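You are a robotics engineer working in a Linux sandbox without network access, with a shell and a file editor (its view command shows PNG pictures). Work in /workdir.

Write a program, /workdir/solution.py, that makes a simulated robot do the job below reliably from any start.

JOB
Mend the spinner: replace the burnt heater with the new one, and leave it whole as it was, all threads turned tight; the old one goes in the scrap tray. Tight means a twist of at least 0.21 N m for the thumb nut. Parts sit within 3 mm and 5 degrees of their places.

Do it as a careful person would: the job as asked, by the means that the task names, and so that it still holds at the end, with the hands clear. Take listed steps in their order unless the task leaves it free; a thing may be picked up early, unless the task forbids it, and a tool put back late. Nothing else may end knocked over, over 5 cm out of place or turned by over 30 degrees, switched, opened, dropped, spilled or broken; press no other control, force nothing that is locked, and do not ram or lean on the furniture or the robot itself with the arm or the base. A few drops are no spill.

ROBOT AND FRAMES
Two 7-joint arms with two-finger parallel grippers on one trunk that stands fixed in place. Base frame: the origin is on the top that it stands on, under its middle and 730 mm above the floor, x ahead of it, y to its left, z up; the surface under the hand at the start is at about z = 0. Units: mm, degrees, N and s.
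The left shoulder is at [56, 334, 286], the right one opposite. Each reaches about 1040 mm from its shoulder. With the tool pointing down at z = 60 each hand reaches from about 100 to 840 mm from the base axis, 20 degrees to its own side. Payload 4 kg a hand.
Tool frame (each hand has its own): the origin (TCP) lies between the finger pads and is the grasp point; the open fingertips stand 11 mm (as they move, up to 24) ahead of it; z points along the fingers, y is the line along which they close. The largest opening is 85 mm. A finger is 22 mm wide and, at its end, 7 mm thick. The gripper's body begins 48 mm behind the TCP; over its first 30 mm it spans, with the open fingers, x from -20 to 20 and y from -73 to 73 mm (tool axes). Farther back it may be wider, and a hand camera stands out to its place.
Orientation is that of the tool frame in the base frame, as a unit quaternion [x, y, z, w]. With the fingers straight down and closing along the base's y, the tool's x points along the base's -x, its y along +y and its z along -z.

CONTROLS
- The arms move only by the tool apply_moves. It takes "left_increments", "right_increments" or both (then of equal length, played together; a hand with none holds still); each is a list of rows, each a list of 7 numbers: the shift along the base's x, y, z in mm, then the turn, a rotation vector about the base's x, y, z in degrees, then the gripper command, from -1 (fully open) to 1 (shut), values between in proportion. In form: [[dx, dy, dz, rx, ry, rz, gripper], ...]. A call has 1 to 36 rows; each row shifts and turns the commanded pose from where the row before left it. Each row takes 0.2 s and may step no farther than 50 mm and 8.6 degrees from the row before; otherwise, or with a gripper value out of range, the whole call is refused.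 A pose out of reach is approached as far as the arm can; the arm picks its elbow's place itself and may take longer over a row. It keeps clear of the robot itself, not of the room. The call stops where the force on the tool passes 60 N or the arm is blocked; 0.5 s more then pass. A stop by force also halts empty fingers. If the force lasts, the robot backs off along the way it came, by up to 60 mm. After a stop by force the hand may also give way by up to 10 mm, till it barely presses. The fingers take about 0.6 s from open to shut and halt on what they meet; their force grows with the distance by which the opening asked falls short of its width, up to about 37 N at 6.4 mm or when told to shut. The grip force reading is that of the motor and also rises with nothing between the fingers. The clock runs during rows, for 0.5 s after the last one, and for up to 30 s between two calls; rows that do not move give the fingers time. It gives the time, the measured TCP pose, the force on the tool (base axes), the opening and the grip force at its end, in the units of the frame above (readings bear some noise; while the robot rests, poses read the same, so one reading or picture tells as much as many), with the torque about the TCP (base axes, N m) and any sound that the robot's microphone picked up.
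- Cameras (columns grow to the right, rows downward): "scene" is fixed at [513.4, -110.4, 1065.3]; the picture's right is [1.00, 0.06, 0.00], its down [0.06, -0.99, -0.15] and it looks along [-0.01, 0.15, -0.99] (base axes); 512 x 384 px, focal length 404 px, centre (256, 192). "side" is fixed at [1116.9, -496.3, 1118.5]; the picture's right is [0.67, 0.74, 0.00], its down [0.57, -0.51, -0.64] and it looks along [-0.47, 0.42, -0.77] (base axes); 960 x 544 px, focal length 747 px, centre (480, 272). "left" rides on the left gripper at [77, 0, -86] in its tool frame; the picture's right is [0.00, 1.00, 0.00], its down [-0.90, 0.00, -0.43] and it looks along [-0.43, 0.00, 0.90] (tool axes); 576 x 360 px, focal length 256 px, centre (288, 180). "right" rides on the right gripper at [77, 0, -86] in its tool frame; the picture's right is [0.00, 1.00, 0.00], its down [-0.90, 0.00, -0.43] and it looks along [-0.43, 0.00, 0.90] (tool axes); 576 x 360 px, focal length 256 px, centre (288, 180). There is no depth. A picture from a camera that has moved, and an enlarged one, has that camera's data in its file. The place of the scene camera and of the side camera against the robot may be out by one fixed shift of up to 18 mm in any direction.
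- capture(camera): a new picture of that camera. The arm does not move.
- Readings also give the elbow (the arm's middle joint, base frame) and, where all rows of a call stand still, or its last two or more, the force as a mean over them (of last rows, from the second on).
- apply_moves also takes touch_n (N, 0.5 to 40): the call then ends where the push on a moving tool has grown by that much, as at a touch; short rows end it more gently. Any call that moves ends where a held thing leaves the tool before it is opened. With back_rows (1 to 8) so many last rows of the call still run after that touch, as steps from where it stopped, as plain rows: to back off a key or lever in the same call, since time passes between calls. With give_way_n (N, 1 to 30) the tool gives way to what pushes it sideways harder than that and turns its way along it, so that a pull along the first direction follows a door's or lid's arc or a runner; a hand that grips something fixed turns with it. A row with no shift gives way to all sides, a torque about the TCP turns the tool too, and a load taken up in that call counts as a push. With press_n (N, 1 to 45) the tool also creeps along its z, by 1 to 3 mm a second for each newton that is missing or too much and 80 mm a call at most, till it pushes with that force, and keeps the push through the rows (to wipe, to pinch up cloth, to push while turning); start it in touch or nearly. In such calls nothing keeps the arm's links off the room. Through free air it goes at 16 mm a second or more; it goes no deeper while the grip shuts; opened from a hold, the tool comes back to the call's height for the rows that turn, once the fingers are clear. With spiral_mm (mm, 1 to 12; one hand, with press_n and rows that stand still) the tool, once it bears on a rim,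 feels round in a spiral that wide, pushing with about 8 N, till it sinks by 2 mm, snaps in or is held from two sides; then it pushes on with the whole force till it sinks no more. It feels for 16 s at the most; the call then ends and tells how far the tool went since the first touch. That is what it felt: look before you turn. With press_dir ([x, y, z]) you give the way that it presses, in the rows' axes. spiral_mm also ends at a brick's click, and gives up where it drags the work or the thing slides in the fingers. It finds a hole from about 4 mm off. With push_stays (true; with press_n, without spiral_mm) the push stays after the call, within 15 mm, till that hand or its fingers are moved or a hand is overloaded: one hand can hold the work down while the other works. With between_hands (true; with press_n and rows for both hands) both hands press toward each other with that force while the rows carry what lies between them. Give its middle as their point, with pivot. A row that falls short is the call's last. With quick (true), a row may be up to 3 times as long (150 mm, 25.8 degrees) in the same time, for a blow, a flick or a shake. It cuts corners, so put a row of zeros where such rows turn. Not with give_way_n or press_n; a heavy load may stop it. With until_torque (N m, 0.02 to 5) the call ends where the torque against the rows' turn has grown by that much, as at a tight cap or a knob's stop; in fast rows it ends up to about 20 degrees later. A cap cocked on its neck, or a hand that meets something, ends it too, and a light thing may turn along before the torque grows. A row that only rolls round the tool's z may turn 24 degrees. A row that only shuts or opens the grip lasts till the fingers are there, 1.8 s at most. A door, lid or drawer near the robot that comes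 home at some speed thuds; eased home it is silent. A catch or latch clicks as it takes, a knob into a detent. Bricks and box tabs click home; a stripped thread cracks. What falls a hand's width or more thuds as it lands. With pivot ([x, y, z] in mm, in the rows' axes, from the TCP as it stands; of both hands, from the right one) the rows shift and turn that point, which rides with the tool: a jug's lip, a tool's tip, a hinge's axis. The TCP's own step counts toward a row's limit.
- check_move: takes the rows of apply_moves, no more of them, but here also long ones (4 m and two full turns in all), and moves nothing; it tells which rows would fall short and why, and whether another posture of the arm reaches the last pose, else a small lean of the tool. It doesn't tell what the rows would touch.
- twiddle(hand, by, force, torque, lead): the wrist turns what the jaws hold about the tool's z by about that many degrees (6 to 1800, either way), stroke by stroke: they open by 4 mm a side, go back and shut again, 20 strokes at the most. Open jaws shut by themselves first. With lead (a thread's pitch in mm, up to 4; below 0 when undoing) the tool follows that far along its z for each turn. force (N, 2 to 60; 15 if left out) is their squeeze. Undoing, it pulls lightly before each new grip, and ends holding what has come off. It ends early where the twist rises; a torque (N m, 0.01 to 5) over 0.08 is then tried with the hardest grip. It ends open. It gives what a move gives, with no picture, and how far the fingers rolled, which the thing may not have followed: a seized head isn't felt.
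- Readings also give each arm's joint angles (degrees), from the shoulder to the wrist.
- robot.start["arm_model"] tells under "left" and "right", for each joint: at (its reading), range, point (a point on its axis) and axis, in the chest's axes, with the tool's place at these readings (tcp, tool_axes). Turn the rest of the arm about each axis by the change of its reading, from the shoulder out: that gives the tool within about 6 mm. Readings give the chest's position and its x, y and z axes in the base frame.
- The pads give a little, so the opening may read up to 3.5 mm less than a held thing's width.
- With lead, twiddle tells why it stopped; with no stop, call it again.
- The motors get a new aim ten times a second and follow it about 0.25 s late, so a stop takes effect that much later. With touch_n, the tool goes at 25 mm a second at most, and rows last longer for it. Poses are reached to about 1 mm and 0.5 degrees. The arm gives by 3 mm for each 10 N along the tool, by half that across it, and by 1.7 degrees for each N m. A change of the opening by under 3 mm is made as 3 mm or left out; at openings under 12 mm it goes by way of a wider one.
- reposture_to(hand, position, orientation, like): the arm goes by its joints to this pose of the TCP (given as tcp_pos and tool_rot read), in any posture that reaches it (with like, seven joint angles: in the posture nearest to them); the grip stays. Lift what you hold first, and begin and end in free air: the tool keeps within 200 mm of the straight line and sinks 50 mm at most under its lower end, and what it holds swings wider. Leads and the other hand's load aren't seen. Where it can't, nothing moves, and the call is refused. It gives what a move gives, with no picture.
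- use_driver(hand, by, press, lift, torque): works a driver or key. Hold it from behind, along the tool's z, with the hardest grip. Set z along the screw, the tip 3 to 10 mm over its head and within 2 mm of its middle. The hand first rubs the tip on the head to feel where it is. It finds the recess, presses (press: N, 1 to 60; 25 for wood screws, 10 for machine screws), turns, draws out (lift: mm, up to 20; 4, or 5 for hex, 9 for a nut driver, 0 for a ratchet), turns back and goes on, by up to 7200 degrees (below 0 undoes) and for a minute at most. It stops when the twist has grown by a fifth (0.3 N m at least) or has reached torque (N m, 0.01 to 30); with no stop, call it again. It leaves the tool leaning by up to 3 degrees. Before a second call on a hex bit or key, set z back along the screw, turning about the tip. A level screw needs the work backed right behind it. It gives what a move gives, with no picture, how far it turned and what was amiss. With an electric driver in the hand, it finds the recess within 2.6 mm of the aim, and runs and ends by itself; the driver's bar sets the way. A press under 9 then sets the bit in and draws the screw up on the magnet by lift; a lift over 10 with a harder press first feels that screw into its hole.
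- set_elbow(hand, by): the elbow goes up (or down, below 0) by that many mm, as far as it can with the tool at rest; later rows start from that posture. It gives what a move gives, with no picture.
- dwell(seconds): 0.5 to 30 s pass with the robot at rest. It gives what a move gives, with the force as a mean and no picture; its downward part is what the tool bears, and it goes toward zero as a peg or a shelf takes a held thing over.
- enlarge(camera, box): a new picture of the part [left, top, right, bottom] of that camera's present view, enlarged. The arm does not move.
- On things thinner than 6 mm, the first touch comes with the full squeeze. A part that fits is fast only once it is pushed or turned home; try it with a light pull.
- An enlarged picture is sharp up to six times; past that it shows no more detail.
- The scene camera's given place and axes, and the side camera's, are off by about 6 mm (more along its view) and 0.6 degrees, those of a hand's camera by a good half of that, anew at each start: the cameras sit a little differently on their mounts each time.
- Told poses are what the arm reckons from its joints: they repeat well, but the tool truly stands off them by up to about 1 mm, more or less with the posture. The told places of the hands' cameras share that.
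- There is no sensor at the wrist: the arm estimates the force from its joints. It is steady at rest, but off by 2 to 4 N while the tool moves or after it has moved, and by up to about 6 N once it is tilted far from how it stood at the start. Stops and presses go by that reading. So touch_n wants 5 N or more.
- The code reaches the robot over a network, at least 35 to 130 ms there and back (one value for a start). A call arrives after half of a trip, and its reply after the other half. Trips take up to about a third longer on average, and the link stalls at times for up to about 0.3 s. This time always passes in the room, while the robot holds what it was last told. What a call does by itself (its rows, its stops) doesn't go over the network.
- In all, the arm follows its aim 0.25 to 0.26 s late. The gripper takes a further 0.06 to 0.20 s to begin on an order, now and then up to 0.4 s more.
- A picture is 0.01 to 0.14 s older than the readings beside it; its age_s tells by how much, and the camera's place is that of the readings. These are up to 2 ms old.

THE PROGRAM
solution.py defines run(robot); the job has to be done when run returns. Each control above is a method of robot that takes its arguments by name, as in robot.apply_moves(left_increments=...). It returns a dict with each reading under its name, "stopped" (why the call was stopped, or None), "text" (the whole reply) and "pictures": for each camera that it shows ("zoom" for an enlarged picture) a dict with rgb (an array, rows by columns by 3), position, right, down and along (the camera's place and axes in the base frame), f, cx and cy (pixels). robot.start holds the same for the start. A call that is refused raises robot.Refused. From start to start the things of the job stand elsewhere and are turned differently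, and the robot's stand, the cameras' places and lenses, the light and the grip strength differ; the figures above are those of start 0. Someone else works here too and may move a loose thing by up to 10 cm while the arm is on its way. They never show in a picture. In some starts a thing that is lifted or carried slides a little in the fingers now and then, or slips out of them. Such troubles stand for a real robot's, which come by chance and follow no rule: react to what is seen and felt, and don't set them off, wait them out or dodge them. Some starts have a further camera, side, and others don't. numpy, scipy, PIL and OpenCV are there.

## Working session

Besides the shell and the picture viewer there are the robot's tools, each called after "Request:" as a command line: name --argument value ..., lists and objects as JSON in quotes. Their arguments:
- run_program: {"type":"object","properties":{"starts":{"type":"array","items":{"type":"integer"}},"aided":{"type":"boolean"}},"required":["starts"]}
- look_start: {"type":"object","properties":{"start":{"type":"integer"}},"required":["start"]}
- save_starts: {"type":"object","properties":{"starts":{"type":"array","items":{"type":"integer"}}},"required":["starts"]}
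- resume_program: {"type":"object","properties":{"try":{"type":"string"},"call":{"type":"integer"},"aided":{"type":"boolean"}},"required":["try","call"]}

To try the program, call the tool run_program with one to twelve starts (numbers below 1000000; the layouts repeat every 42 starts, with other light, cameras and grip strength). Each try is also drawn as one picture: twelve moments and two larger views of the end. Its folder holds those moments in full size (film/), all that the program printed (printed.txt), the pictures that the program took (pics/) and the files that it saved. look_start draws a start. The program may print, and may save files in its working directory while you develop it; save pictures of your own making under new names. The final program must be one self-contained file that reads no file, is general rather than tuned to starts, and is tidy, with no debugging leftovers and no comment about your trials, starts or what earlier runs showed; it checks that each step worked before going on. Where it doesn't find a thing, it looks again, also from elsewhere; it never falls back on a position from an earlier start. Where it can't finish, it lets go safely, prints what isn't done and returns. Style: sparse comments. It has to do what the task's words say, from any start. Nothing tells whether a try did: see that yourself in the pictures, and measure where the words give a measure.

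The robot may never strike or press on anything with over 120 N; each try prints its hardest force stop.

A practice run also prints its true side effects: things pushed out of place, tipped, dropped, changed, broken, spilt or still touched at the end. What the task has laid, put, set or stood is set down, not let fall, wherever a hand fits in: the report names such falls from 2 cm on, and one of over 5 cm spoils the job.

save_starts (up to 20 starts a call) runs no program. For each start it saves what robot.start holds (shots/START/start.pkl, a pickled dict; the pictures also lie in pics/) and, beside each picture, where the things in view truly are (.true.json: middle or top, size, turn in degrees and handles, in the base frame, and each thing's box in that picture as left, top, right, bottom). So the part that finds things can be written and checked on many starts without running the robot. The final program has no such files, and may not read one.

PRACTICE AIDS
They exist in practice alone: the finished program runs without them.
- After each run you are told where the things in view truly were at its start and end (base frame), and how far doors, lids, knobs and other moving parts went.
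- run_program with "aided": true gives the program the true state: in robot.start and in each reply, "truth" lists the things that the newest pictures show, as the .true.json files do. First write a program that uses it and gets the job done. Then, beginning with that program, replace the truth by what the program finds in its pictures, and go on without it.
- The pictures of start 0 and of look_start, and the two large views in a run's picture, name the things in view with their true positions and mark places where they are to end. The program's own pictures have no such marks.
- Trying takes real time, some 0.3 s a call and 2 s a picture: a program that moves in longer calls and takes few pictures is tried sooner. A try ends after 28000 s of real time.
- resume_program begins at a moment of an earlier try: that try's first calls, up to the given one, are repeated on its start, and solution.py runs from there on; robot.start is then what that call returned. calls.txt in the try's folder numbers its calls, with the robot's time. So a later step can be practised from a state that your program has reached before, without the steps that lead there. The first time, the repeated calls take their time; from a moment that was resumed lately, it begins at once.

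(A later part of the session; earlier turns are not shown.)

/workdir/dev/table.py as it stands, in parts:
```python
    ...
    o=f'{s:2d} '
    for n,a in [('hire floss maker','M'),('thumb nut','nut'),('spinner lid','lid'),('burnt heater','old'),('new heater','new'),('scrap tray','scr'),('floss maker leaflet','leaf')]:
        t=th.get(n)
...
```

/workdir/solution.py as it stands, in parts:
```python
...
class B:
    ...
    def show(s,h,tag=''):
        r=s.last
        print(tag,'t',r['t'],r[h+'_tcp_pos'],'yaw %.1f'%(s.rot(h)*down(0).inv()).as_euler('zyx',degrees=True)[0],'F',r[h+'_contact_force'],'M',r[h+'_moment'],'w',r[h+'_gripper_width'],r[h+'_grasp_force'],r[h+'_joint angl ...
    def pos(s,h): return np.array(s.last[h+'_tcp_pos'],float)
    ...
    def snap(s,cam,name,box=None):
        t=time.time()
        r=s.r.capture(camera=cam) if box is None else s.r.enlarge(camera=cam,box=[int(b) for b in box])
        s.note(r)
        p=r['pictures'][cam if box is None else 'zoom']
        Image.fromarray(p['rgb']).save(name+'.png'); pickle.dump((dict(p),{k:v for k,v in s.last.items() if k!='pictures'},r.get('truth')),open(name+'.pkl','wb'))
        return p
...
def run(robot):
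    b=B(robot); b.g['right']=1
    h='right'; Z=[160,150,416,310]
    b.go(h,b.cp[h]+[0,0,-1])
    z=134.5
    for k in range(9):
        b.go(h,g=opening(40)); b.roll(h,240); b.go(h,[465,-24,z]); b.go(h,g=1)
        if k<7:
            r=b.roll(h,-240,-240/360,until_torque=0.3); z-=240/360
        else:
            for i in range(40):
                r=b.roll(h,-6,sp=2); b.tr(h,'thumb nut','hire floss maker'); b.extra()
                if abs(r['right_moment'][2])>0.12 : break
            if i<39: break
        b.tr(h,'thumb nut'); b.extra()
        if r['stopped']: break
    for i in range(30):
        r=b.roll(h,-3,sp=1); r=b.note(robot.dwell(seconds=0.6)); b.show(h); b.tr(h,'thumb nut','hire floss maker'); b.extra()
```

View /workdir/runs/011_start0/film.png

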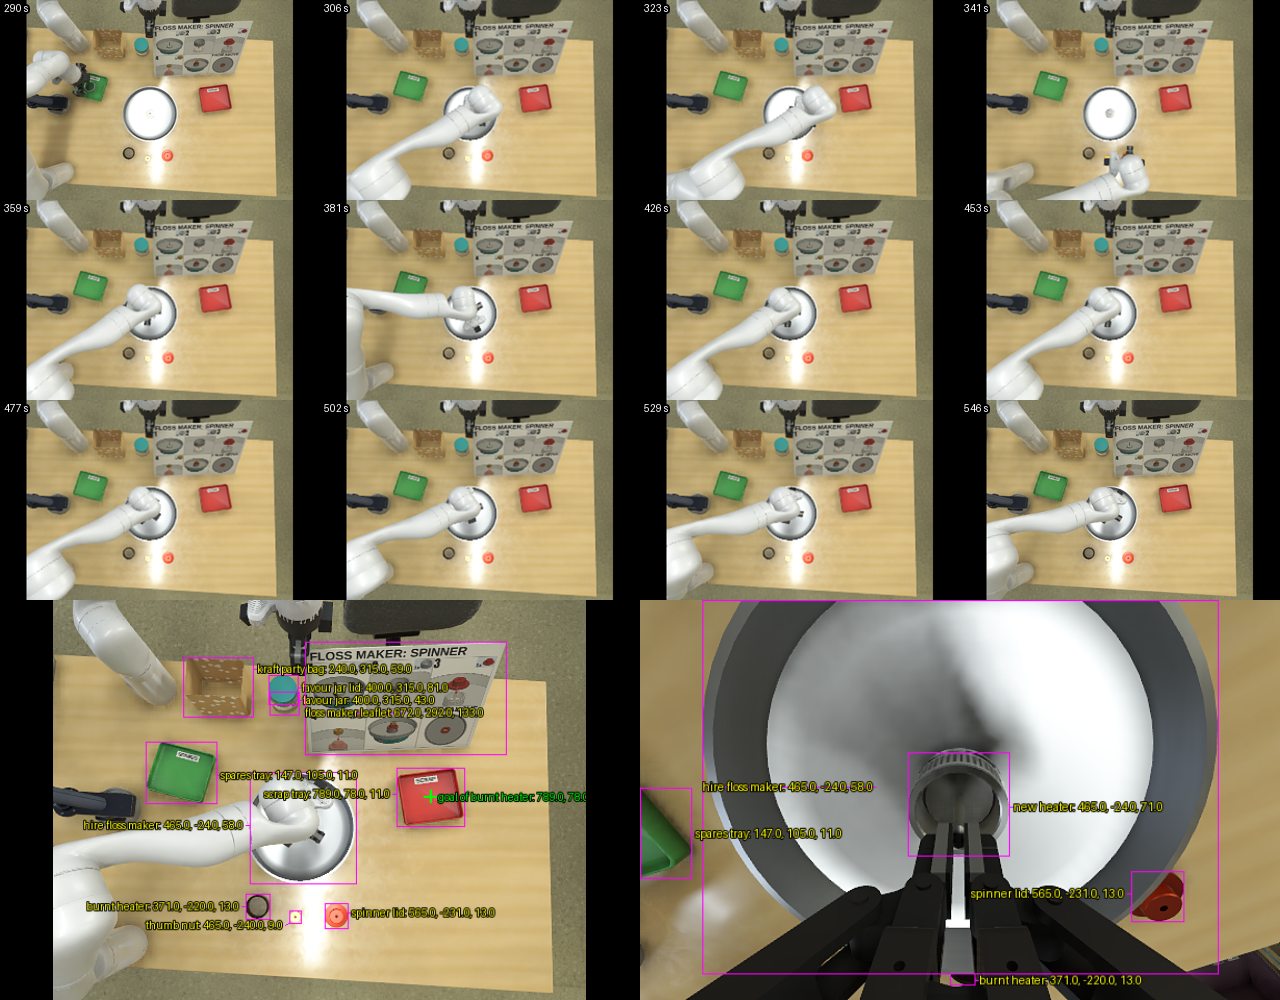

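```bash
cd /workdir && cat > dev/arm0.py <<'E'
import pickle, time
import numpy as np
from scipy.spatial.transform import Rotation as Rot
np.set_printoptions(precision=2,suppress=True,linewidth=200)
DOWN = Rot.from_quat([0, 1, 0, 0])
def wrap(a): return (a + 180) % 360 - 180
def heading(deg): return np.array([np.cos(np.radians(deg)), np.sin(np.radians(deg))])
def attitude(yaw, lean): return Rot.from_rotvec([*lean, 0], degrees=True) * Rot.from_euler("z", yaw, degrees=True) * DOWN
class Lost(Exception): pass
class Arm:
    def __init__(self, robot, hand):
        self.robot, self.hand, self.last = robot, hand, robot.start
        self.shoulder = np.array(robot.start["arm_model"][hand]["point"][0][:2])
        self.yaw, self.grip = 0.0, -1.0
        self.sync()
    def read(self, name): return self.last[f"{self.hand}_{name}"]
    def sync(self):
        self.pos = np.array(self.read("tcp_pos"), float)
        rot = Rot.from_quat(self.read("tool_rot"))
        z = rot.apply([0, 0, 1])
        axis = np.cross([0, 0, -1], z)
        self.lean = axis[:2] / max(np.linalg.norm(axis), 1e-9) * np.degrees(np.arccos(np.clip(-z[2], -1, 1)))
        yaw = (attitude(0, self.lean).inv() * rot).as_rotvec(degrees=True)[2]
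        self.yaw += wrap(-yaw - self.yaw)
    def bearing(self, xy):
        d = np.asarray(xy)[:2] - self.shoulder
        return np.degrees(np.arctan2(d[1], d[0]))
    def easy_yaw(self, xy, wrist=0): return self.bearing(xy) - 180 + wrist
    def move(self, pos=None, yaw=None, lean=None, step=45, turn=8, rows=1, **how):
        a = np.r_[self.pos, self.yaw, self.lean]
        b = np.r_[self.pos if pos is None else pos, self.yaw if yaw is None else yaw, self.lean if lean is None else lean]
        d = b - a
        n = int(max(rows, np.ceil(np.linalg.norm(d[:3]) / step), np.ceil((abs(d[3]) + np.linalg.norm(d[4:])) / turn - 1e-3)))
        way = [a + d * k / n for k in range(n + 1)]
        rots = [attitude(w[3], w[4:]) for w in way]
        steps = [[*map(float, d[:3] / n), *map(float, (r1 * r0.inv()).as_rotvec(degrees=True)), self.grip] for r0, r1 in zip(rots, rots[1:])]
        for k in range(0, n, 36):
            self.last = self.robot.apply_moves(**{f"{self.hand}_increments": steps[k:k + 36]}, **how)
            w = way[min(k + 36, n)]
            self.pos, self.yaw, self.lean = w[:3].copy(), w[3], w[4:].copy()
            extra=[l for l in self.last['text'].split('\n') if not l.startswith(('left_','chest','right_','t:','right joints','left joints'))]
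            print('t',self.last['t'],b,'at',self.read('tcp_pos'),'F',self.read('contact_force'),'Mz',self.read('moment')[2],'w',self.read('gripper_width'),self.read('joint angles'),[e[:130] for e in extra])
            if self.last["stopped"] or np.linalg.norm(self.pos - self.read("tcp_pos")) > 4 or how.get('press_n'):
                got = np.array(self.read("tcp_pos"))
                if how.get("touch_n") and not d[3:].any():
                    self.pos = a[:3] + d[:3] * ((got - a[:3]) @ d[:3]) / (d[:3] @ d[:3])
                else:
                    self.yaw=(a[3]+b[3])/2
                    self.sync()
                return False
        return True
    def jaws(self, width):
        self.grip = float(np.clip(1 - width / 42.5, -1, 1))
        self.move()
        return self.read("gripper_width")
E
cat dev/arm0.py > solution.py; cat >> solution.py <<'E'
def run(robot):
    L,A=Arm(robot,'left'),Arm(robot,'right')
    T={}; cnt=[0]
    def note(r):
        for t in r.get('truth') or []: T[t['name']]=t
    note(robot.start)
    def snap(tag,at=None,span=None,cam='right'):
        if at is None: r=robot.capture(camera=cam); p=r['pictures'][cam]
        else:
            R=attitude(A.yaw,A.lean); q=R.inv().apply(np.array(at)-A.pos)-[77,0,-87]
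            d=q@[-.431,0,.902]; u=288+256*q[1]/d; v=180+256*(q@[-.902,0,-.431])/d
            hh=max(30,256*span/2/d); u=np.clip(u,hh*1.6,576-hh*1.6); v=np.clip(v,hh,360-hh)
            r=robot.enlarge(camera=cam,box=[int(u-hh*1.6),int(v-hh),int(u+hh*1.6),int(v+hh)]); p=r['pictures']['zoom']
        note(r); cnt[0]+=1
        pickle.dump(dict(pic=dict(p),truth=r.get('truth'),pos=A.pos,yaw=A.yaw,lean=A.lean,read={k:v for k,v in A.last.items() if k not in('pictures','truth')}),open('%03d_%s.pkl'%(cnt[0],tag),'wb'))
    def tr(n):
        t=T[n]; c=np.array(t.get('centre',t.get('top'))); print('   TRUTH',n,c,t.get('tilt'),t.get('yaw')); return c
    L.move([*L.pos[:2],420]); L.move([330,450,420])
    A.last=L.last; A.move([*A.pos[:2],420])
    snap('scene',cam='scene')
    M=tr('hire floss maker')[:2]; y0=A.easy_yaw(M); out=heading(A.bearing(M))
    A.last=robot.reposture_to(hand='right',position=[*map(float,M),400],orientation=[float(v) for v in attitude(y0,[0,0]).as_quat()],like=[float(A.bearing(M)),30,0,70,0,80,0])
    A.yaw=y0; A.sync(); print(A.last['text'])
    A.move([*M,400],y0,[0,0]); snap('high'); snap('scene',cam='scene')
    M=tr('hire floss maker')[:2]
    for z,w in ((290,0),(200,120),(165,0),(165,-120)):
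        A.move([*M,z],y0+w); A.move(); snap('calf'); snap('cal',[*M,105],90)
    M=tr('hire floss maker')[:2]
    A.move([*M,165],y0-120); A.jaws(42); z=131
    A.move([*M,z])
    for k in range(12):
        A.jaws(0); A.move([*M,z+240/360],y0+120,turn=12); z+=240/360
        if k>=8:
            A.move([*M,z+5],step=1.5); snap('pull',[*M,125],80); 
            if tr('thumb nut')[2]>122: break
            A.move([*M,z])
        A.jaws(42); A.move(yaw=y0-120,turn=12)
    def held(n,w):
        if abs(A.read('gripper_width')-w)>3:
            print('LOST',n); robot.dwell(seconds=3); A.move([*A.pos[:2],300]); snap('lost'); snap('lostscene',cam='scene'); tr(n); raise Lost()
    def carry(n,w,*a,**k):
        A.move(*a,step=35,**k); held(n,w)
    def inhand(n,tag):
        snap(tag,A.pos+attitude(A.yaw,A.lean).apply([0,0,12]),90); c=tr(n); print('   INHAND',attitude(A.yaw,A.lean).inv().apply(c-A.pos)); return c
    try:
        carry('thumb nut',27,[*M,155]); carry('thumb nut',27,yaw=y0); inhand('thumb nut','nuthand')
        PN=M-out*66; PL=M+out*68
        carry('thumb nut',27,[*PN,155]); carry('thumb nut',27,[*PN,85]); A.move([*PN,68],touch_n=6); A.jaws(50); A.move([*PN,160]); snap('nutbowl',[*PN,60],80)
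        A.move([*M,160]); snap('lidon',[*M,100],90); A.jaws(55); A.move([*M,114]); A.jaws(0); inhand('spinner lid','lidhand')
        A.move([*M,160],step=8); held('spinner lid',34); inhand('spinner lid','lidhand')
        carry('spinner lid',34,[*PL,160]); carry('spinner lid',34,[*PL,95]); A.move([*PL,75],touch_n=6); A.jaws(60); A.move([*PL,160]); snap('lidbowl',[*PL,65],90)
        S=tr('scrap tray')[:2]; dist=np.linalg.norm(S-A.shoulder); th=float(np.degrees(np.arcsin(np.clip((dist-690)/310,0,.65))))
        def lean(xy,th): o=heading(A.bearing(xy)); return np.array([o[1],-o[0]])*th
        A.move([*M,160]); snap('oldon',[*M,80],90); A.jaws(80); A.move([*M,160],lean=lean(M,th)); 
        tz=attitude(A.yaw,A.lean).apply([0,0,1]); A.move(np.r_[M,71]-tz*12); A.jaws(0); inhand('burnt heater','oldhand')
        A.move(A.pos+[0,0,75],step=15); held('burnt heater',56); inhand('burnt heater','oldhand')
        ys=A.easy_yaw(S); tz=attitude(ys,lean(S,th)).apply([0,0,1])
        carry('burnt heater',56,np.r_[S,145]-tz*12,ys,lean(S,th)); snap('scrapview'); inhand('burnt heater','oldhand'); S=tr('scrap tray')[:2]
        carry('burnt heater',56,np.r_[S,35]-tz*12); A.move(np.r_[S,10]-tz*12,touch_n=6); A.jaws(80); A.move(A.pos+[0,0,100]); snap('scrapdone'); tr('burnt heater')
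        A.move([*M,220],y0,[0,0]); snap('emptyf'); snap('empty',[*M,80],110)
        N=tr('new heater')[:2]; d=M-N; yn=A.easy_yaw(N); yn+=np.clip(wrap(np.degrees(np.arctan2(d[1],d[0]))+180-yn),-130,130)
        A.move([*N,220],yn); snap('newf'); N=tr('new heater')[:2]; A.move([*N,100]); snap('new',[*N,20],100); N=tr('new heater')[:2]; A.move([*N,100]); A.move([*N,30]); A.jaws(0); inhand('new heater','newhand')
        carry('new heater',56,[*N,160]); carry('new heater',56,[*M,160],y0); c=inhand('new heater','newhand'); snap('newover')
        M=tr('hire floss maker')[:2]
        def insert(n,w,c,zc):
            o=A.pos-c; o[:2]*=np.linalg.norm(o[:2])>1.5
            A.move(np.r_[M+o[:2],A.pos[2]]); A.move(np.r_[M,zc-6]+o,touch_n=6); held(n,w)
            if A.pos[2]-o[2]>zc+2.5:
                print('SPIRAL'); A.move(rows=3,press_n=8,spiral_mm=4); A.move(np.r_[A.pos[:2],zc-6+o[2]],touch_n=6)
            tr(n)
        insert('new heater',56,c,71); A.jaws(75); A.move([*M,160]); snap('newon',[*M,80],90); tr('new heater')
        A.move([*PL,160]); A.move([*PL,130]); snap('lidbowl',[*PL,65],90); P=tr('spinner lid'); A.jaws(55); A.move([*P[:2],130]); A.move([*P[:2],84]); A.jaws(0)
        carry('spinner lid',34,[*P[:2],165]); carry('spinner lid',34,[*M,165]); c=inhand('spinner lid','lidhand'); snap('lidover')
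        insert('spinner lid',34,c,92); A.jaws(55); A.move([*M,160]); snap('lidon',[*M,100],90); tr('spinner lid')
        A.move([*PN,160]); A.move([*PN,130]); snap('nutbowl',[*PN,60],80); P=tr('thumb nut'); A.jaws(50); A.move([*P[:2],130]); A.move([*P[:2],75]); A.jaws(0)
        carry('thumb nut',27,[*P[:2],165]); carry('thumb nut',27,[*M,165],y0+120); c=inhand('thumb nut','nuthand'); snap('nutover',[*M,115],90)
        insert('thumb nut',27,c,119.5); z=A.pos[2]
        for k in range(12):
            ok=A.move([*M,z-240/360],y0-120,turn=12 if k<8 else 4,until_torque=0.25); z-=240/360
            snap('screw',[*M,120],80); tr('thumb nut')
            if not ok: break
            A.jaws(42); A.move(yaw=y0+120,turn=12); A.jaws(0)
        print('TIGHT?'); A.last=robot.dwell(seconds=1); print(A.read('moment'))
        for k in range(14):
            A.move(yaw=A.yaw-3,turn=1); snap('screw',[*M,120],80); tr('thumb nut'); tr('hire floss maker')
        A.jaws(60); A.move([*M,200]); snap('end',[*M,105],90)
    except Lost: pass
E
```

```text
(no output)
```

Request:
run_program --starts '[1,4,8,38]' --aided true

```text
start 1: the program ran to its end; ended at 276 s after 202 calls; force stops 0; side effects: none; picture: runs/012_start1/film.png
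truly, at the start (base frame, mm): hire floss maker middle [443.0, 4.0, 58.0], turned -22.0 degrees; new heater middle [168.0, 55.0, 17.0], turned 9.0 degrees; spinner lid middle [443.0, 4.0, 92.0], turned -22.0 degrees; thumb nut middle [443.0, 4.0, 114.0], turned -22.0 degrees; burnt heater middle [443.0, 4.0, 71.0], turned -22.0 degrees; scrap tray top [767.0, 19.0, 4.0], turned 7.0 degrees; favour jar lid middle [400.0, 315.0, 81.0], turned -180.0 degrees; favour jar middle [400.0, 315.0, 43.0], turned -180.0 degrees; kraft party bag middle [240.0, 315.0, 59.0]; spares tray middle [167.0, 59.0, 11.0], turned 9.0 degrees; floss maker leaflet middle [750.0, 298.0, 133.0], turned 4.0 degrees
truly, at the end (base frame, mm): hire floss maker middle [443.0, 4.0, 58.0], turned -22.0 degrees; new heater middle [443.0, 4.0, 71.0], turned 59.0 degrees; spinner lid middle [442.0, 5.0, 92.0], turned -23.0 degrees; thumb nut middle [443.0, 4.0, 119.0], turned 13.0 degrees; burnt heater middle [767.0, 20.0, 17.0], turned -37.0 degrees; scrap tray top [767.0, 19.0, 4.0], turned 7.0 degrees; favour jar lid middle [400.0, 315.0, 81.0], turned -180.0 degrees; spares tray middle [167.0, 59.0, 11.0], turned 9.0 degrees; favour jar middle [400.0, 315.0, 43.0], turned -180.0 degrees; scrap tray middle [767.0, 19.0, 11.0], turned 7.0 degrees; kraft party bag middle [240.0, 315.0, 59.0]; floss maker leaflet middle [750.0, 298.0, 133.0], turned 4.0 degrees
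82] at [443.0, 4.9, 137.4] F [0.2, 0.1, -0.1] Mz 0.05 w 27.2 [37.6, 36.5, -6.2, 88.2, 5.3, 55.3, 65.7] []
   TRUTH thumb nut [443.   4. 119.] 0 37.0
   TRUTH hire floss maker [443.   4.  58.] 0 -22.0
t 265.6 [442.9    4.8  137.5  -71.57  -0.14  -0.82] at [443.0, 5.0, 137.4] F [-0.5, 0.1, -0.4] Mz -0.01 w 27.2 [38.1, 36.5, -5.4, 88.1, 4.8, 55.4, 63.0] []
   TRUTH thumb nut [443.   4. 119.] 0 34.0
   TRUTH hire floss maker [443.   4.  58.] 0 -22.0
t 266.8 [442.9    4.8  137.5  -74.57  -0.14  -0.82] at [442.9, 4.9, 137.4] F [1.3, 0.2, -1.6] Mz -0.03 w 27.2 [38.6, 36.4, -4.7, 88.3, 4.3, 55.2, 60.6] []
   TRUTH thumb nut [443.   4. 119.] 0 31.0
   TRUTH hire floss maker [443.   4.  58.] 0 -22.0
t 268.1 [442.9    4.8  137.5  -77.57  -0.14  -0.82] at [442.9, 4.9, 137.4] F [0.4, -0.8, 0.2] Mz -0.12 w 27.2 [39.0, 36.4, -3.9, 88.3, 3.7, 55.2, 57.9] []
   TRUTH thumb nut [443.   4. 119.] 0 28.0
   TRUTH hire floss maker [443.   4.  58.] 0 -22.0
t 269.3 [442.9    4.8  137.5  -80.57  -0.14  -0.82] at [443.0, 4.9, 137.4] F [1.5, -1.2, 0.6] Mz -0.12 w 27.2 [39.5, 36.4, -3.2, 88.2, 3.2, 55.3, 55.3] []
   TRUTH thumb nut [443.   4. 119.] 0 25.0
   TRUTH hire floss maker [443.   4.  58.] 0 -22.0
t 270.5 [442.9    4.8  137.5  -83.57  -0.14  -0.82] at [443.0, 4.9, 137.4] F [1.6, -0.2, -0.2] Mz -0.15 w 26.9 [39.9, 36.4, -2.5, 88.2, 2.6, 55.3, 52.9] []
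   TRUTH thumb nut [443.   4. 119.] 0 22.0
   TRUTH hire floss maker [443.   4.  58.] 0 -22.0
t 271.7 [442.9    4.8  137.5  -86.57  -0.14  -0.82] at [443.0, 4.9, 137.4] F [1.0, 0.1, 1.2] Mz -0.15 w 26.9 [40.3, 36.4, -1.8, 88.2, 2.0, 55.4, 50.3] []
   TRUTH thumb nut [443.   4. 119.] 0 19.0
   TRUTH hire floss maker [443.   4.  58.] 0 -22.0
t 272.9 [442.9    4.8  137.5  -89.57  -0.14  -0.82] at [443.0, 4.9, 137.3] F [2.3, 0.4, 0.5] Mz -0.07 w 26.9 [40.7, 36.3, -1.1, 88.2, 1.4, 55.3, 47.8] []
   TRUTH thumb nut [443.   4. 119.] 0 15.0
   TRUTH hire floss maker [443.   4.  58.] 0 -22.0
t 274.1 [442.9    4.8  137.5  -92.57  -0.14  -0.82] at [443.0, 4.9, 137.3] F [1.1, -0.1, 0.5] Mz 0.01 w 26.9 [41.1, 36.3, -0.4, 88.3, 0.9, 55.3, 45.5] []
   TRUTH thumb nut [443.   4. 119.] 0 13.0
   TRUTH hire floss maker [443.   4.  58.] 0 -22.0
t 275.3 [442.9    4.8  137.5  -92.57  -0.14  -0.82] at [443.0, 4.9, 137.3] F [1.0, -1.5, 0.6] Mz 0.03 w 59.8 [41.1, 36.3, -0.4, 88.3, 0.9, 55.3, 45.4] []
t 276.3 [443.     4.   200.   -92.57  -0.14  -0.82] at [443.2, 4.2, 201.0] F [0.2, -1.2, -1.3] Mz 0.12 w 59.8 [40.6, 31.8, -0.9, 83.2, 1.1, 64.7, 45.5] []

start 4: the program ran to its end; ended at 365 s after 230 calls; force stops 0; side effects: none; picture: runs/012_start4/film.png
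truly, at the start (base frame, mm): hire floss maker middle [267.0, -136.0, 58.0], turned -81.0 degrees; new heater middle [312.0, 228.0, 17.0], turned -104.0 degrees; spinner lid middle [267.0, -136.0, 92.0], turned -81.0 degrees; thumb nut middle [267.0, -136.0, 114.0], turned -81.0 degrees; burnt heater middle [267.0, -136.0, 71.0], turned -81.0 degrees; scrap tray top [340.0, -461.0, 4.0], turned -93.0 degrees; favour jar lid middle [565.0, -50.0, 81.0], turned 90.0 degrees; floss maker leaflet middle [543.0, -354.0, 133.0], turned -89.0 degrees; favour jar middle [565.0, -50.0, 43.0], turned 90.0 degrees; kraft party bag middle [565.0, 110.0, 59.0]; scrap tray middle [340.0, -461.0, 11.0], turned -93.0 degrees
truly, at the end (base frame, mm): hire floss maker middle [267.0, -136.0, 58.0], turned -81.0 degrees; new heater middle [266.0, -136.0, 71.0], turned 2.0 degrees; spinner lid middle [266.0, -136.0, 92.0], turned -83.0 degrees; thumb nut middle [267.0, -136.0, 114.0], turned 8.0 degrees; burnt heater middle [340.0, -462.0, 17.0], turned -149.0 degrees; scrap tray top [340.0, -461.0, 4.0], turned -93.0 degrees; favour jar lid middle [565.0, -50.0, 81.0], turned 90.0 degrees; favour jar middle [565.0, -50.0, 43.0], turned 90.0 degrees; floss maker leaflet middle [543.0, -354.0, 133.0], turned -89.0 degrees; scrap tray middle [340.0, -461.0, 11.0], turned -93.0 degrees; kraft party bag middle [565.0, 110.0, 59.0]; spares tray middle [316.0, 227.0, 11.0], turned -104.0 degrees
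[ 267. -136.   58.] 0 -81.0
t 353.5 [ 266.6  -135.1   132.2  -255.26    0.3    -0.41] at [266.9, -135.1, 132.2] F [-0.9, 0.3, -0.6] Mz 0.07 w 27.2 [28.6, 14.2, -17.1, 130.1, 7.0, 36.0, -126.1] []
   TRUTH thumb nut [ 267. -136.  114.] 0 29.0
   TRUTH hire floss maker [ 267. -136.   58.] 0 -81.0
t 354.8 [ 266.6  -135.1   132.2  -258.26    0.3    -0.41] at [266.9, -135.1, 132.2] F [-0.7, 1.2, -1.6] Mz 0.22 w 27.2 [29.2, 14.1, -16.4, 130.2, 6.8, 35.9, -128.6] []
   TRUTH thumb nut [ 267. -136.  114.] 0 27.0
   TRUTH hire floss maker [ 267. -136.   58.] 0 -81.0
t 356.0 [ 266.6  -135.1   132.2  -261.26    0.3    -0.41] at [267.0, -135.0, 132.2] F [-1.1, 0.7, -0.5] Mz 0.17 w 27.2 [29.8, 14.1, -15.6, 130.2, 6.5, 35.9, -131.4] []
   TRUTH thumb nut [ 267. -136.  114.] 0 23.0
   TRUTH hire floss maker [ 267. -136.   58.] 0 -81.0
t 357.3 [ 266.6  -135.1   132.2  -264.26    0.3    -0.41] at [267.0, -135.0, 132.2] F [-2.2, 0.0, 0.1] Mz 0.16 w 27.2 [30.5, 14.0, -14.9, 130.2, 6.2, 35.9, -134.0] []
   TRUTH thumb nut [ 267. -136.  114.] 0 21.0
   TRUTH hire floss maker [ 267. -136.   58.] 0 -81.0
t 358.5 [ 266.6  -135.1   132.2  -267.26    0.3    -0.41] at [267.0, -135.0, 132.1] F [-1.7, -0.1, 0.1] Mz 0.11 w 27.2 [31.2, 14.0, -14.0, 130.2, 5.9, 35.9, -137.1] []
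   TRUTH thumb nut [ 267. -136.  114.] 0 17.0
   TRUTH hire floss maker [ 267. -136.   58.] 0 -81.0
t 359.8 [ 266.6  -135.1   132.2  -270.26    0.3    -0.41] at [267.1, -135.0, 132.1] F [-1.6, 0.4, 1.1] Mz 0.08 w 27.2 [31.8, 13.9, -13.4, 130.2, 5.6, 35.9, -139.5] []
   TRUTH thumb nut [ 267. -136.  114.] 0 14.0
   TRUTH hire floss maker [ 267. -136.   58.] 0 -81.0
t 361.0 [ 266.6  -135.1   132.2  -273.26    0.3    -0.41] at [267.1, -135.0, 132.1] F [2.1, -0.9, 0.7] Mz 0.13 w 27.2 [32.5, 13.9, -12.5, 130.3, 5.3, 35.8, -142.5] []
   TRUTH thumb nut [ 267. -136.  114.] 0 11.0
   TRUTH hire floss maker [ 267. -136.   58.] 0 -81.0
t 362.3 [ 266.6  -135.1   132.2  -276.26    0.3    -0.41] at [267.1, -135.0, 132.1] F [2.9, -1.2, 1.0] Mz 0.15 w 27.2 [33.0, 13.8, -11.9, 130.3, 5.1, 35.8, -144.8] []
   TRUTH thumb nut [ 267. -136.  114.] 0 9.0
   TRUTH hire floss maker [ 267. -136.   58.] 0 -81.0
t 363.5 [ 266.6  -135.1   132.2  -276.26    0.3    -0.41] at [266.1, -135.0, 132.1] F [0.5, -0.4, 1.5] Mz 0.02 w 60.2 [33.3, 13.7, -11.8, 130.4, 5.1, 35.8, -145.3] []
t 364.5 [ 267.   -136.    200.   -276.26    0.3    -0.41] at [267.0, -136.3, 200.4] F [-4.4, 0.2, -1.8] Mz 0.1 w 60.2 [31.3, 5.2, -12.3, 123.3, 1.3, 51.2, -140.9] []

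start 8: the program ran to its end; ended at 257 s after 191 calls; force stops 0; side effects: none; picture: runs/012_start8/film.png
truly, at the start (base frame, mm): hire floss maker middle [438.0, 7.0, 58.0], turned 14.0 degrees; new heater middle [148.0, 159.0, 17.0], turned 0.0 degrees; spinner lid middle [438.0, 7.0, 92.0], turned 14.0 degrees; thumb nut middle [438.0, 7.0, 114.0], turned 14.0 degrees; burnt heater middle [438.0, 7.0, 71.0], turned 14.0 degrees; scrap tray top [828.0, 30.0, 4.0], turned 4.0 degrees; favour jar lid middle [400.0, 315.0, 81.0], turned -180.0 degrees; favour jar middle [400.0, 315.0, 43.0], turned -180.0 degrees; kraft party bag middle [240.0, 315.0, 59.0]; floss maker leaflet middle [685.0, 302.0, 133.0], turned 3.0 degrees; spares tray middle [148.0, 163.0, 11.0], turned 0.0 degrees
truly, at the end (base frame, mm): hire floss maker middle [438.0, 7.0, 58.0], turned 14.0 degrees; new heater middle [438.0, 7.0, 71.0], turned 69.0 degrees; spinner lid middle [438.0, 7.0, 92.0], turned 14.0 degrees; thumb nut middle [438.0, 7.0, 119.0], turned 73.0 degrees; burnt heater middle [828.0, 29.0, 17.0], turned -3.0 degrees; scrap tray top [829.0, 30.0, 4.0], turned 5.0 degrees; favour jar lid middle [400.0, 315.0, 81.0], turned -180.0 degrees; favour jar middle [400.0, 315.0, 43.0], turned -180.0 degrees; spares tray middle [148.0, 162.0, 11.0], turned 0.0 degrees; kraft party bag middle [240.0, 315.0, 59.0]; floss maker leaflet middle [685.0, 302.0, 133.0], turned 3.0 degrees; scrap tray middle [829.0, 30.0, 11.0], turned 5.0 degrees
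8.4, 5.5, 136.5] F [-0.8, 1.0, 1.1] Mz 0.03 w 27.5 [28.0, 38.4, -21.6, 87.9, 15.3, 56.8, 64.6] []
   TRUTH thumb nut [438.   7. 119.] 0 95.0
   TRUTH hire floss maker [438.   7.  58.] 0 14.0
t 246.5 [438.7    5.8  136.7  -64.43   0.23   0.28] at [438.3, 5.4, 136.4] F [0.0, 1.3, 0.5] Mz 0.2 w 27.5 [28.5, 38.2, -20.9, 88.1, 14.9, 56.5, 62.3] []
   TRUTH thumb nut [438.   7. 119.] 0 93.0
   TRUTH hire floss maker [438.   7.  58.] 0 14.0
t 247.8 [438.7    5.8  136.7  -67.43   0.23   0.28] at [438.3, 5.4, 136.4] F [0.3, -1.3, 0.2] Mz 0.05 w 27.5 [28.9, 38.2, -20.1, 87.9, 14.2, 56.7, 59.7] []
   TRUTH thumb nut [438.   7. 119.] 0 90.0
   TRUTH hire floss maker [438.   7.  58.] 0 14.0
t 249.0 [438.7    5.8  136.7  -70.43   0.23   0.28] at [438.2, 5.4, 136.4] F [-1.3, -0.6, 0.5] Mz 0.11 w 27.5 [29.4, 38.0, -19.3, 88.1, 13.7, 56.4, 57.0] []
   TRUTH thumb nut [438.   7. 119.] 0 87.0
   TRUTH hire floss maker [438.   7.  58.] 0 14.0
t 250.2 [438.7    5.8  136.7  -73.43   0.23   0.28] at [438.2, 5.4, 136.3] F [-3.1, -0.1, 1.7] Mz 0.04 w 27.5 [29.9, 37.9, -18.5, 88.0, 13.0, 56.5, 54.5] []
   TRUTH thumb nut [438.   7. 119.] 0 84.0
   TRUTH hire floss maker [438.   7.  58.] 0 14.0
t 251.4 [438.7    5.8  136.7  -76.43   0.23   0.28] at [438.2, 5.4, 136.3] F [-3.6, -0.6, 0.5] Mz 0.08 w 27.5 [30.2, 37.8, -17.9, 88.0, 12.4, 56.4, 52.2] []
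   TRUTH thumb nut [438.   7. 119.] 0 81.0
   TRUTH hire floss maker [438.   7.  58.] 0 14.0
t 252.7 [438.7    5.8  136.7  -79.43   0.23   0.28] at [438.1, 5.4, 136.2] F [-4.3, -1.4, 1.3] Mz 0.14 w 27.5 [30.8, 37.6, -17.0, 88.3, 11.9, 56.0, 49.3] []
   TRUTH thumb nut [438.   7. 119.] 0 78.0
   TRUTH hire floss maker [438.   7.  58.] 0 14.0
t 253.9 [438.7    5.8  136.7  -82.43   0.23   0.28] at [438.1, 5.4, 136.2] F [-4.4, 0.0, 1.3] Mz 0.21 w 27.5 [31.3, 37.5, -16.2, 88.2, 11.3, 56.0, 46.8] []
   TRUTH thumb nut [438.   7. 119.] 0 76.0
   TRUTH hire floss maker [438.   7.  58.] 0 14.0
t 255.1 [438.7    5.8  136.7  -85.43   0.23   0.28] at [437.8, 5.5, 136.1] F [-3.6, -3.0, 1.2] Mz 0.13 w 27.5 [31.7, 37.3, -15.5, 88.5, 10.9, 55.7, 44.3] []
   TRUTH thumb nut [438.   7. 119.] 0 73.0
   TRUTH hire floss maker [438.   7.  58.] 0 14.0
t 256.3 [438.7    5.8  136.7  -85.43   0.23   0.28] at [438.7, 6.0, 137.2] F [-1.9, -0.8, -0.1] Mz 0.12 w 60.5 [31.7, 37.3, -15.5, 88.2, 10.9, 55.9, 44.4] []
t 257.4 [438.     7.   200.   -85.43   0.23   0.28] at [437.9, 7.4, 200.5] F [-1.2, -0.5, -0.7] Mz 0.1 w 60.5 [31.3, 33.0, -16.7, 83.0, 9.5, 65.2, 45.3] []

start 38: the program ran to its end; ended at 163 s after 83 calls; force stops 0; side effects: none; picture: runs/012_start38/film.png
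truly, at the start (base frame, mm): hire floss maker middle [197.0, -155.0, 58.0], turned -39.0 degrees; new heater middle [90.0, 134.0, 17.0], turned -16.0 degrees; spinner lid middle [197.0, -155.0, 92.0], turned -39.0 degrees; thumb nut middle [197.0, -155.0, 114.0], turned -39.0 degrees; burnt heater middle [197.0, -155.0, 71.0], turned -39.0 degrees; scrap tray top [522.0, -353.0, 4.0], turned -54.0 degrees; favour jar lid middle [435.0, 81.0, 81.0], turned 135.0 degrees; floss maker leaflet middle [660.0, -165.0, 133.0], turned -44.0 degrees; scrap tray middle [522.0, -353.0, 11.0], turned -54.0 degrees; favour jar middle [435.0, 81.0, 43.0], turned 135.0 degrees
truly, at the end (base frame, mm): hire floss maker middle [177.0, -186.0, 58.0], turned -168.0 degrees; new heater middle [90.0, 134.0, 17.0], turned -16.0 degrees; spinner lid middle [177.0, -186.0, 92.0], turned -170.0 degrees; thumb nut middle [177.0, -186.0, 120.0], turned -175.0 degrees; burnt heater middle [177.0, -186.0, 71.0], turned -169.0 degrees; scrap tray top [522.0, -353.0, 4.0], turned -54.0 degrees; favour jar lid middle [435.0, 81.0, 81.0], turned 135.0 degrees; favour jar middle [435.0, 81.0, 43.0], turned 135.0 degrees; spares tray middle [91.0, 138.0, 11.0], turned -16.0 degrees; kraft party bag middle [322.0, 194.0, 59.0]
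6, -49.3, 135.6, 6.2, 41.0, -6.9] []
   TRUTH thumb nut [ 197. -154.  143.] 0 -173.0
   INHAND [ 0.77 -0.64 12.  ]
t 145.3 [ 156.32 -206.97  155.   -128.06   -0.01   -0.11] at [165.5, -197.0, 161.8] F [13.5, 19.5, -21.4] Mz -0.24 w 26.9 [7.9, -7.9, -37.2, 143.5, -7.4, 41.5, 12.1] []
t 146.7 [ 156.32 -206.97   85.   -128.56    1.22   -0.94] at [166.1, -196.9, 159.5] F [14.2, 20.0, -20.2] Mz -0.13 w 26.9 [-4.2, -8.7, -47.0, 143.7, -10.0, 41.0, 16.4] ['right hand out of reach, approached as far as the arm can: row 1 (row 1: joint 4 at its end (1 is at the shoulder); short by 23.0 ']
t 147.7 [ 156.32 -206.97   68.   -128.56    1.32   -1.15] at [165.8, -196.9, 159.6] F [13.4, 19.5, -19.2] Mz -0.09 w 26.9 [-4.2, -8.9, -46.9, 143.8, -10.2, 40.9, 16.7] ['right hand out of reach, approached as far as the arm can: row 1 (row 1: joint 4 at its end (1 is at the shoulder); short by 30.0 ']
t 150.0 [ 166.11 -196.89  159.57 -128.56    1.32   -1.15] at [165.2, -196.6, 160.5] F [0.1, 0.5, -1.2] Mz -0.15 w 49.9 [-3.6, -9.6, -46.0, 144.0, -11.0, 41.0, 17.7] []
t 151.6 [ 156.32 -206.97  160.   -128.56    1.32   -1.15] at [153.6, -209.5, 157.4] F [0.4, 2.2, 0.3] Mz -0.11 w 49.9 [-8.4, -11.1, -49.6, 145.0, -12.0, 42.9, 19.9] ['right hand out of reach, approached as far as the arm can: row 1 (row 1: joint 4 at its end (1 is at the shoulder); short by 11.0 ']
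t 152.8 [ 197.   -155.    160.   -128.41   -0.16   -0.2 ] at [196.9, -155.2, 160.4] F [0.6, 1.8, 0.2] Mz -0.27 w 49.9 [-5.6, 7.3, -61.3, 135.2, 9.7, 42.0, -11.2] []
t 153.8 [ 197.   -155.    160.   -128.41   -0.16   -0.2 ] at [196.8, -155.0, 160.3] F [0.6, 1.7, 0.2] Mz -0.27 w 54.7 [-5.6, 7.3, -61.3, 135.2, 9.7, 41.9, -11.2] []
t 154.8 [ 197.   -155.    114.   -128.41   -0.16   -0.2 ] at [196.7, -155.2, 113.7] F [1.1, 1.0, 0.2] Mz -0.2 w 54.7 [9.1, 16.8, -50.7, 140.2, 25.1, 31.7, -28.7] []
t 156.2 [ 197.   -155.    114.   -128.41   -0.16   -0.2 ] at [196.8, -155.2, 113.9] F [1.2, 0.8, 0.3] Mz -0.21 w 0.0 [9.1, 16.7, -50.7, 140.3, 25.2, 31.6, -28.8] []
   TRUTH spinner lid [ 177. -186.   92.] 0 -170.0
   INHAND [-36.72   3.49  22.01]
t 157.9 [ 197.   -155.    160.   -128.41   -0.16   -0.2 ] at [196.8, -155.1, 160.3] F [1.0, 1.3, -1.4] Mz 0.01 w 0.0 [-5.4, 7.2, -61.1, 135.3, 9.7, 41.9, -11.1] []
LOST spinner lid
t 163.0 [ 197.   -155.    300.   -128.41   -0.16   -0.2 ] at [196.5, -154.8, 300.7] F [0.9, 0.6, -0.4] Mz -0.11 w 0.0 [-8.8, -15.9, -44.4, 116.1, -11.2, 75.7, 19.9] []
   TRUTH spinner lid [ 177. -186.   92.] 0 -170.0
```

```bash
cd /workdir && grep -n -e '^t ' -e TRUTH runs/012_start38/printed.txt | sed -n '14,70p' | sed -E 's/ +/ /g' | cut -c1-175
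```

```text
33:t 31.7 [ 197. -155. 165. -248.06 0. 0. ] at [197.3, -155.3, 165.3] F [0.0, 1.2, -0.4] Mz -0.06 w 85.1 [53.1, 1.2, 1.7, 136.2, -0.1, 42.5, -119.3] []
34: TRUTH hire floss maker [ 197. -155. 58.] 0 -39.0
35:t 32.6 [ 197. -155. 165. -248.06 0. 0. ] at [197.3, -155.4, 165.2] F [0.0, 1.2, -0.4] Mz -0.06 w 85.1 [53.1, 1.2, 1.7, 136.2, -0.1, 42.5, -119.3] []
36:t 33.7 [ 197. -155. 165. -248.06 0. 0. ] at [197.3, -155.4, 165.2] F [0.0, 1.2, -0.4] Mz -0.06 w 41.6 [53.1, 1.2, 1.7, 136.3, -0.1, 42.5, -119.3] []
37:t 34.5 [ 197. -155. 131. -248.06 0. 0. ] at [196.4, -156.0, 131.3] F [0.1, 1.0, 2.0] Mz -0.04 w 41.6 [52.9, 6.7, 1.5, 140.1, -0.4, 33.4, -119.0] []
38:t 35.6 [ 197. -155. 131. -248.06 0. 0. ] at [197.2, -155.4, 131.6] F [2.0, 1.7, 0.0] Mz 0.0 w 28.2 [52.9, 6.7, 1.5, 140.0, -0.4, 33.3, -118.9] []
39:t 40.2 [ 197. -155. 131.67 -8.06 0. 0. ] at [196.7, -155.0, 132.3] F [-1.6, 3.3, 2.9] Mz -0.07 w 27.2 [3.1, 13.1, -55.6, 138.6, 18.9, 35.3, 98.8] []
40:t 41.6 [ 197. -155. 131.67 -8.06 0. 0. ] at [196.7, -155.0, 132.2] F [0.9, 0.7, -1.1] Mz -0.04 w 41.9 [3.1, 13.2, -55.6, 138.6, 19.0, 35.4, 98.9] []
41:t 46.2 [ 197. -155. 131.67 -248.06 0. 0. ] at [197.0, -155.6, 131.8] F [0.1, -0.3, 1.1] Mz -0.28 w 41.9 [43.7, 7.0, -8.8, 139.7, 2.2, 33.3, -122.4] []
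42:t 47.9 [ 197. -155. 131.67 -248.06 0. 0. ] at [197.2, -155.5, 131.8] F [1.2, 0.2, 1.3] Mz -0.28 w 27.2 [43.6, 7.0, -8.8, 139.7, 2.2, 33.3, -122.4] []
43:t 52.4 [ 197. -155. 132.33 -8.06 0. 0. ] at [196.7, -154.9, 132.2] F [0.2, 2.4, 1.8] Mz -0.24 w 27.2 [-2.0, 15.7, -62.6, 138.4, 23.4, 36.7, 93.3] []
44:t 53.8 [ 197. -155. 132.33 -8.06 0. 0. ] at [196.6, -155.0, 132.2] F [1.1, 0.6, -2.0] Mz -0.23 w 41.9 [-2.0, 15.7, -62.7, 138.4, 23.5, 36.7, 93.3] []
45:t 58.4 [ 197. -155. 132.33 -248.06 0. 0. ] at [197.1, -155.7, 131.1] F [0.6, 1.1, -0.5] Mz 0.04 w 41.9 [41.0, 7.2, -11.6, 139.8, 2.8, 33.2, -123.1] []
46:t 59.5 [ 197. -155. 132.33 -248.06 0. 0. ] at [197.4, -155.5, 131.2] F [1.4, 1.7, 0.1] Mz 0.0 w 27.2 [41.0, 7.2, -11.7, 139.7, 2.8, 33.2, -123.1] []
47:t 64.1 [ 197. -155. 133. -8.06 0. 0. ] at [196.6, -155.0, 131.9] F [-1.1, 2.6, -0.5] Mz -0.18 w 27.2 [-0.4, 14.9, -60.7, 138.5, 22.4, 36.2, 94.4] []
48:t 65.1 [ 197. -155. 133. -8.06 0. 0. ] at [197.5, -155.0, 131.5] F [0.6, -0.5, -0.8] Mz -0.14 w 41.9 [-0.3, 15.1, -60.5, 138.4, 22.6, 36.2, 94.2] []
49:t 69.8 [ 197. -155. 133. -248.06 0. 0. ] at [196.7, -155.8, 131.6] F [0.5, 1.3, -0.2] Mz -0.22 w 41.9 [41.4, 7.0, -10.9, 139.8, 2.3, 33.2, -122.1] []
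50:t 70.9 [ 197. -155. 133. -248.06 0. 0. ] at [197.0, -155.7, 131.7] F [2.2, 1.7, 0.2] Mz -0.19 w 27.2 [41.4, 7.0, -10.9, 139.8, 2.3, 33.2, -122.3] []
51:t 75.5 [ 197. -155. 133.67 -8.06 0. 0. ] at [196.4, -155.0, 132.0] F [0.7, 2.7, 3.1] Mz -0.02 w 27.2 [-0.8, 14.4, -60.5, 138.8, 21.7, 35.6, 95.3] []
52:t 77.1 [ 197. -155. 133.67 -8.06 0. 0. ] at [196.4, -155.0, 132.0] F [0.4, 1.8, -0.2] Mz 0.0 w 41.9 [-0.8, 14.4, -60.6, 138.8, 21.8, 35.7, 95.3] []
53:t 81.7 [ 197. -155. 133.67 -248.06 0. 0. ] at [197.2, -155.5, 131.5] F [1.4, 0.1, -0.2] Mz -0.22 w 41.9 [41.6, 7.0, -10.8, 139.8, 2.3, 33.0, -122.3] []
54:t 83.1 [ 197. -155. 133.67 -248.06 0. 0. ] at [197.0, -155.6, 131.6] F [1.4, 0.3, 0.3] Mz -0.24 w 27.2 [41.5, 7.0, -10.8, 139.8, 2.3, 33.1, -122.2] []
55:t 87.7 [ 197. -155. 134.33 -8.06 0. 0. ] at [196.8, -154.9, 132.2] F [-1.1, 2.9, 3.3] Mz -0.23 w 27.2 [0.8, 14.2, -59.1, 138.6, 21.4, 35.9, 95.3] []
56:t 89.1 [ 197. -155. 134.33 -8.06 0. 0. ] at [196.7, -155.0, 132.2] F [0.4, 1.5, -0.6] Mz -0.22 w 41.9 [0.8, 14.2, -59.1, 138.6, 21.5, 35.9, 95.4] []
57:t 93.7 [ 197. -155. 134.33 -248.06 0. 0. ] at [196.9, -155.8, 131.7] F [1.5, 0.4, -0.6] Mz -0.07 w 41.9 [41.7, 7.0, -10.5, 139.8, 2.1, 33.3, -122.2] []
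58:t 95.1 [ 197. -155. 134.33 -248.06 0. 0. ] at [197.4, -155.5, 131.9] F [4.1, 0.5, -0.6] Mz -0.14 w 27.2 [41.7, 7.0, -10.5, 139.7, 2.1, 33.3, -122.2] []
59:t 99.7 [ 197. -155. 135. -8.06 0. 0. ] at [196.8, -155.0, 132.5] F [0.7, 1.3, 3.1] Mz -0.15 w 27.2 [0.8, 13.9, -58.6, 138.6, 20.7, 35.6, 96.5] []
60:t 101.1 [ 197. -155. 135. -8.06 0. 0. ] at [196.7, -155.0, 132.4] F [2.0, -1.0, -0.6] Mz -0.13 w 41.9 [0.7, 13.9, -58.7, 138.7, 20.7, 35.6, 96.6] []
61:t 105.8 [ 197. -155. 135. -248.06 0. 0. ] at [196.5, -155.3, 131.1] F [1.8, 2.0, 0.4] Mz -0.25 w 41.9 [42.4, 7.0, -10.2, 139.8, 2.4, 33.1, -122.7] []
62:t 106.9 [ 197. -155. 135. -248.06 0. 0. ] at [197.0, -155.0, 131.4] F [2.9, 3.4, -0.5] Mz -0.25 w 27.2 [42.4, 7.1, -10.2, 139.8, 2.4, 33.1, -122.6] []
63:t 111.5 [ 197. -155. 135.67 -8.06 0. 0. ] at [197.0, -154.8, 132.1] F [0.0, 2.4, -0.5] Mz -0.05 w 27.2 [2.0, 13.9, -57.6, 138.4, 20.7, 35.9, 96.3] []
64:t 112.6 [ 197. -155. 135.67 -8.06 0. 0. ] at [197.0, -154.7, 132.1] F [0.2, 2.5, -0.8] Mz -0.03 w 41.9 [2.0, 14.0, -57.6, 138.5, 20.7, 35.9, 96.3] []
65:t 117.2 [ 197. -155. 135.67 -248.06 0. 0. ] at [197.4, -155.3, 131.7] F [0.6, 1.8, 1.0] Mz -0.21 w 41.9 [42.7, 7.1, -9.6, 139.7, 2.2, 33.3, -122.3] []
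66:t 118.9 [ 197. -155. 135.67 -248.06 0. 0. ] at [197.5, -155.8, 131.8] F [-0.3, 1.2, 1.3] Mz -0.18 w 27.2 [42.7, 7.1, -9.6, 139.7, 2.1, 33.4, -122.2] []
67:t 123.4 [ 197. -155. 136.33 -8.06 0. 0. ] at [196.6, -155.1, 132.2] F [0.8, 2.5, 4.1] Mz -0.09 w 27.2 [-3.6, 16.5, -64.8, 138.5, 25.0, 36.9, 91.5] []
68:t 124.8 [ 196.6 -155.1 132.2 -7.91 0.24 0.21] at [196.6, -155.1, 132.2] F [1.4, 0.0, 0.6] Mz -0.06 w 41.9 [-3.6, 16.5, -64.9, 138.5, 25.1, 37.0, 91.5] []
69:t 129.6 [ 196.6 -155.1 132.2 -248.06 0.24 0.21] at [196.8, -155.5, 131.4] F [-0.2, 1.3, -0.5] Mz -0.29 w 41.9 [39.3, 6.9, -12.9, 140.1, 2.2, 32.7, -122.4] []
70:t 131.2 [ 196.6 -155.1 132.2 -248.06 0.24 0.21] at [197.1, -155.3, 131.5] F [0.2, 0.6, -0.2] Mz -0.26 w 27.2 [39.2, 6.9, -12.9, 140.0, 2.2, 32.7, -122.2] []
71:t 135.8 [ 197. -155. 137. -8.06 0.24 0.21] at [197.0, -155.2, 132.2] F [2.2, 3.8, -10.4] Mz -0.06 w 27.2 [-3.0, 16.4, -64.6, 138.4, 25.2, 37.0, 90.9] []
72:t 137.9 [ 197. -155. 142. -7.91 -0.01 -0.11] at [196.6, -156.4, 139.7] F [1.2, 1.5, -30.1] Mz -0.08 w 26.9 [-6.6, 15.0, -67.3, 137.8, 22.6, 38.5, 93.7] []
73: TRUTH thumb nut [ 196. -157. 128.] 0 -53.0
74:t 139.6 [ 197. -155. 155. -7.91 -0.01 -0.11] at [198.2, -154.6, 158.2] F [-0.8, 1.1, -25.8] Mz -0.1 w 26.9 [-14.0, 12.0, -73.2, 135.4, 17.3, 42.4, 99.9] []
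75:t 144.1 [ 197. -155. 155. -128.06 -0.01 -0.11] at [197.4, -154.6, 158.5] F [1.9, 1.0, -26.7] Mz -0.34 w 26.9 [4.6, 5.6, -49.3, 135.6, 6.2, 41.0, -6.9] []
76: TRUTH thumb nut [ 197. -154. 143.] 0 -173.0
78:t 145.3 [ 156.32 -206.97 155. -128.06 -0.01 -0.11] at [165.5, -197.0, 161.8] F [13.5, 19.5, -21.4] Mz -0.24 w 26.9 [7.9, -7.9, -37.2, 143.5, -7.4, 41.5, 12.1] []
79:t 146.7 [ 156.32 -206.97 85. -128.56 1.22 -0.94] at [166.1, -196.9, 159.5] F [14.2, 20.0, -20.2] Mz -0.13 w 26.9 [-4.2, -8.7, -47.0, 143.7, -10.0, 41.0, 16.4] ['right hand 
80:t 147.7 [ 156.32 -206.97 68. -128.56 1.32 -1.15] at [165.8, -196.9, 159.6] F [13.4, 19.5, -19.2] Mz -0.09 w 26.9 [-4.2, -8.9, -46.9, 143.8, -10.2, 40.9, 16.7] ['right hand 
81:t 150.0 [ 166.11 -196.89 159.57 -128.56 1.32 -1.15] at [165.2, -196.6, 160.5] F [0.1, 0.5, -1.2] Mz -0.15 w 49.9 [-3.6, -9.6, -46.0, 144.0, -11.0, 41.0, 17.7] []
82:t 151.6 [ 156.32 -206.97 160. -128.56 1.32 -1.15] at [153.6, -209.5, 157.4] F [0.4, 2.2, 0.3] Mz -0.11 w 49.9 [-8.4, -11.1, -49.6, 145.0, -12.0, 42.9, 19.9] ['right hand ou
83:t 152.8 [ 197. -155. 160. -128.41 -0.16 -0.2 ] at [196.9, -155.2, 160.4] F [0.6, 1.8, 0.2] Mz -0.27 w 49.9 [-5.6, 7.3, -61.3, 135.2, 9.7, 42.0, -11.2] []
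84:t 153.8 [ 197. -155. 160. -128.41 -0.16 -0.2 ] at [196.8, -155.0, 160.3] F [0.6, 1.7, 0.2] Mz -0.27 w 54.7 [-5.6, 7.3, -61.3, 135.2, 9.7, 41.9, -11.2] []
85:t 154.8 [ 197. -155. 114. -128.41 -0.16 -0.2 ] at [196.7, -155.2, 113.7] F [1.1, 1.0, 0.2] Mz -0.2 w 54.7 [9.1, 16.8, -50.7, 140.2, 25.1, 31.7, -28.7] []
86:t 156.2 [ 197. -155. 114. -128.41 -0.16 -0.2 ] at [196.8, -155.2, 113.9] F [1.2, 0.8, 0.3] Mz -0.21 w 0.0 [9.1, 16.7, -50.7, 140.3, 25.2, 31.6, -28.8] []
87: TRUTH spinner lid [ 177. -186. 92.] 0 -170.0
89:t 157.9 [ 197. -155. 160. -128.41 -0.16 -0.2 ] at [196.8, -155.1, 160.3] F [1.0, 1.3, -1.4] Mz 0.01 w 0.0 [-5.4, 7.2, -61.1, 135.3, 9.7, 41.9, -11.1] []
91:t 163.0 [ 197. -155. 300. -128.41 -0.16 -0.2 ] at [196.5, -154.8, 300.7] F [0.9, 0.6, -0.4] Mz -0.11 w 0.0 [-8.8, -15.9, -44.4, 116.1, -11.2, 75.7, 19.9] []
92: TRUTH spinner lid [ 177. -186. 92.] 0 -170.0
```

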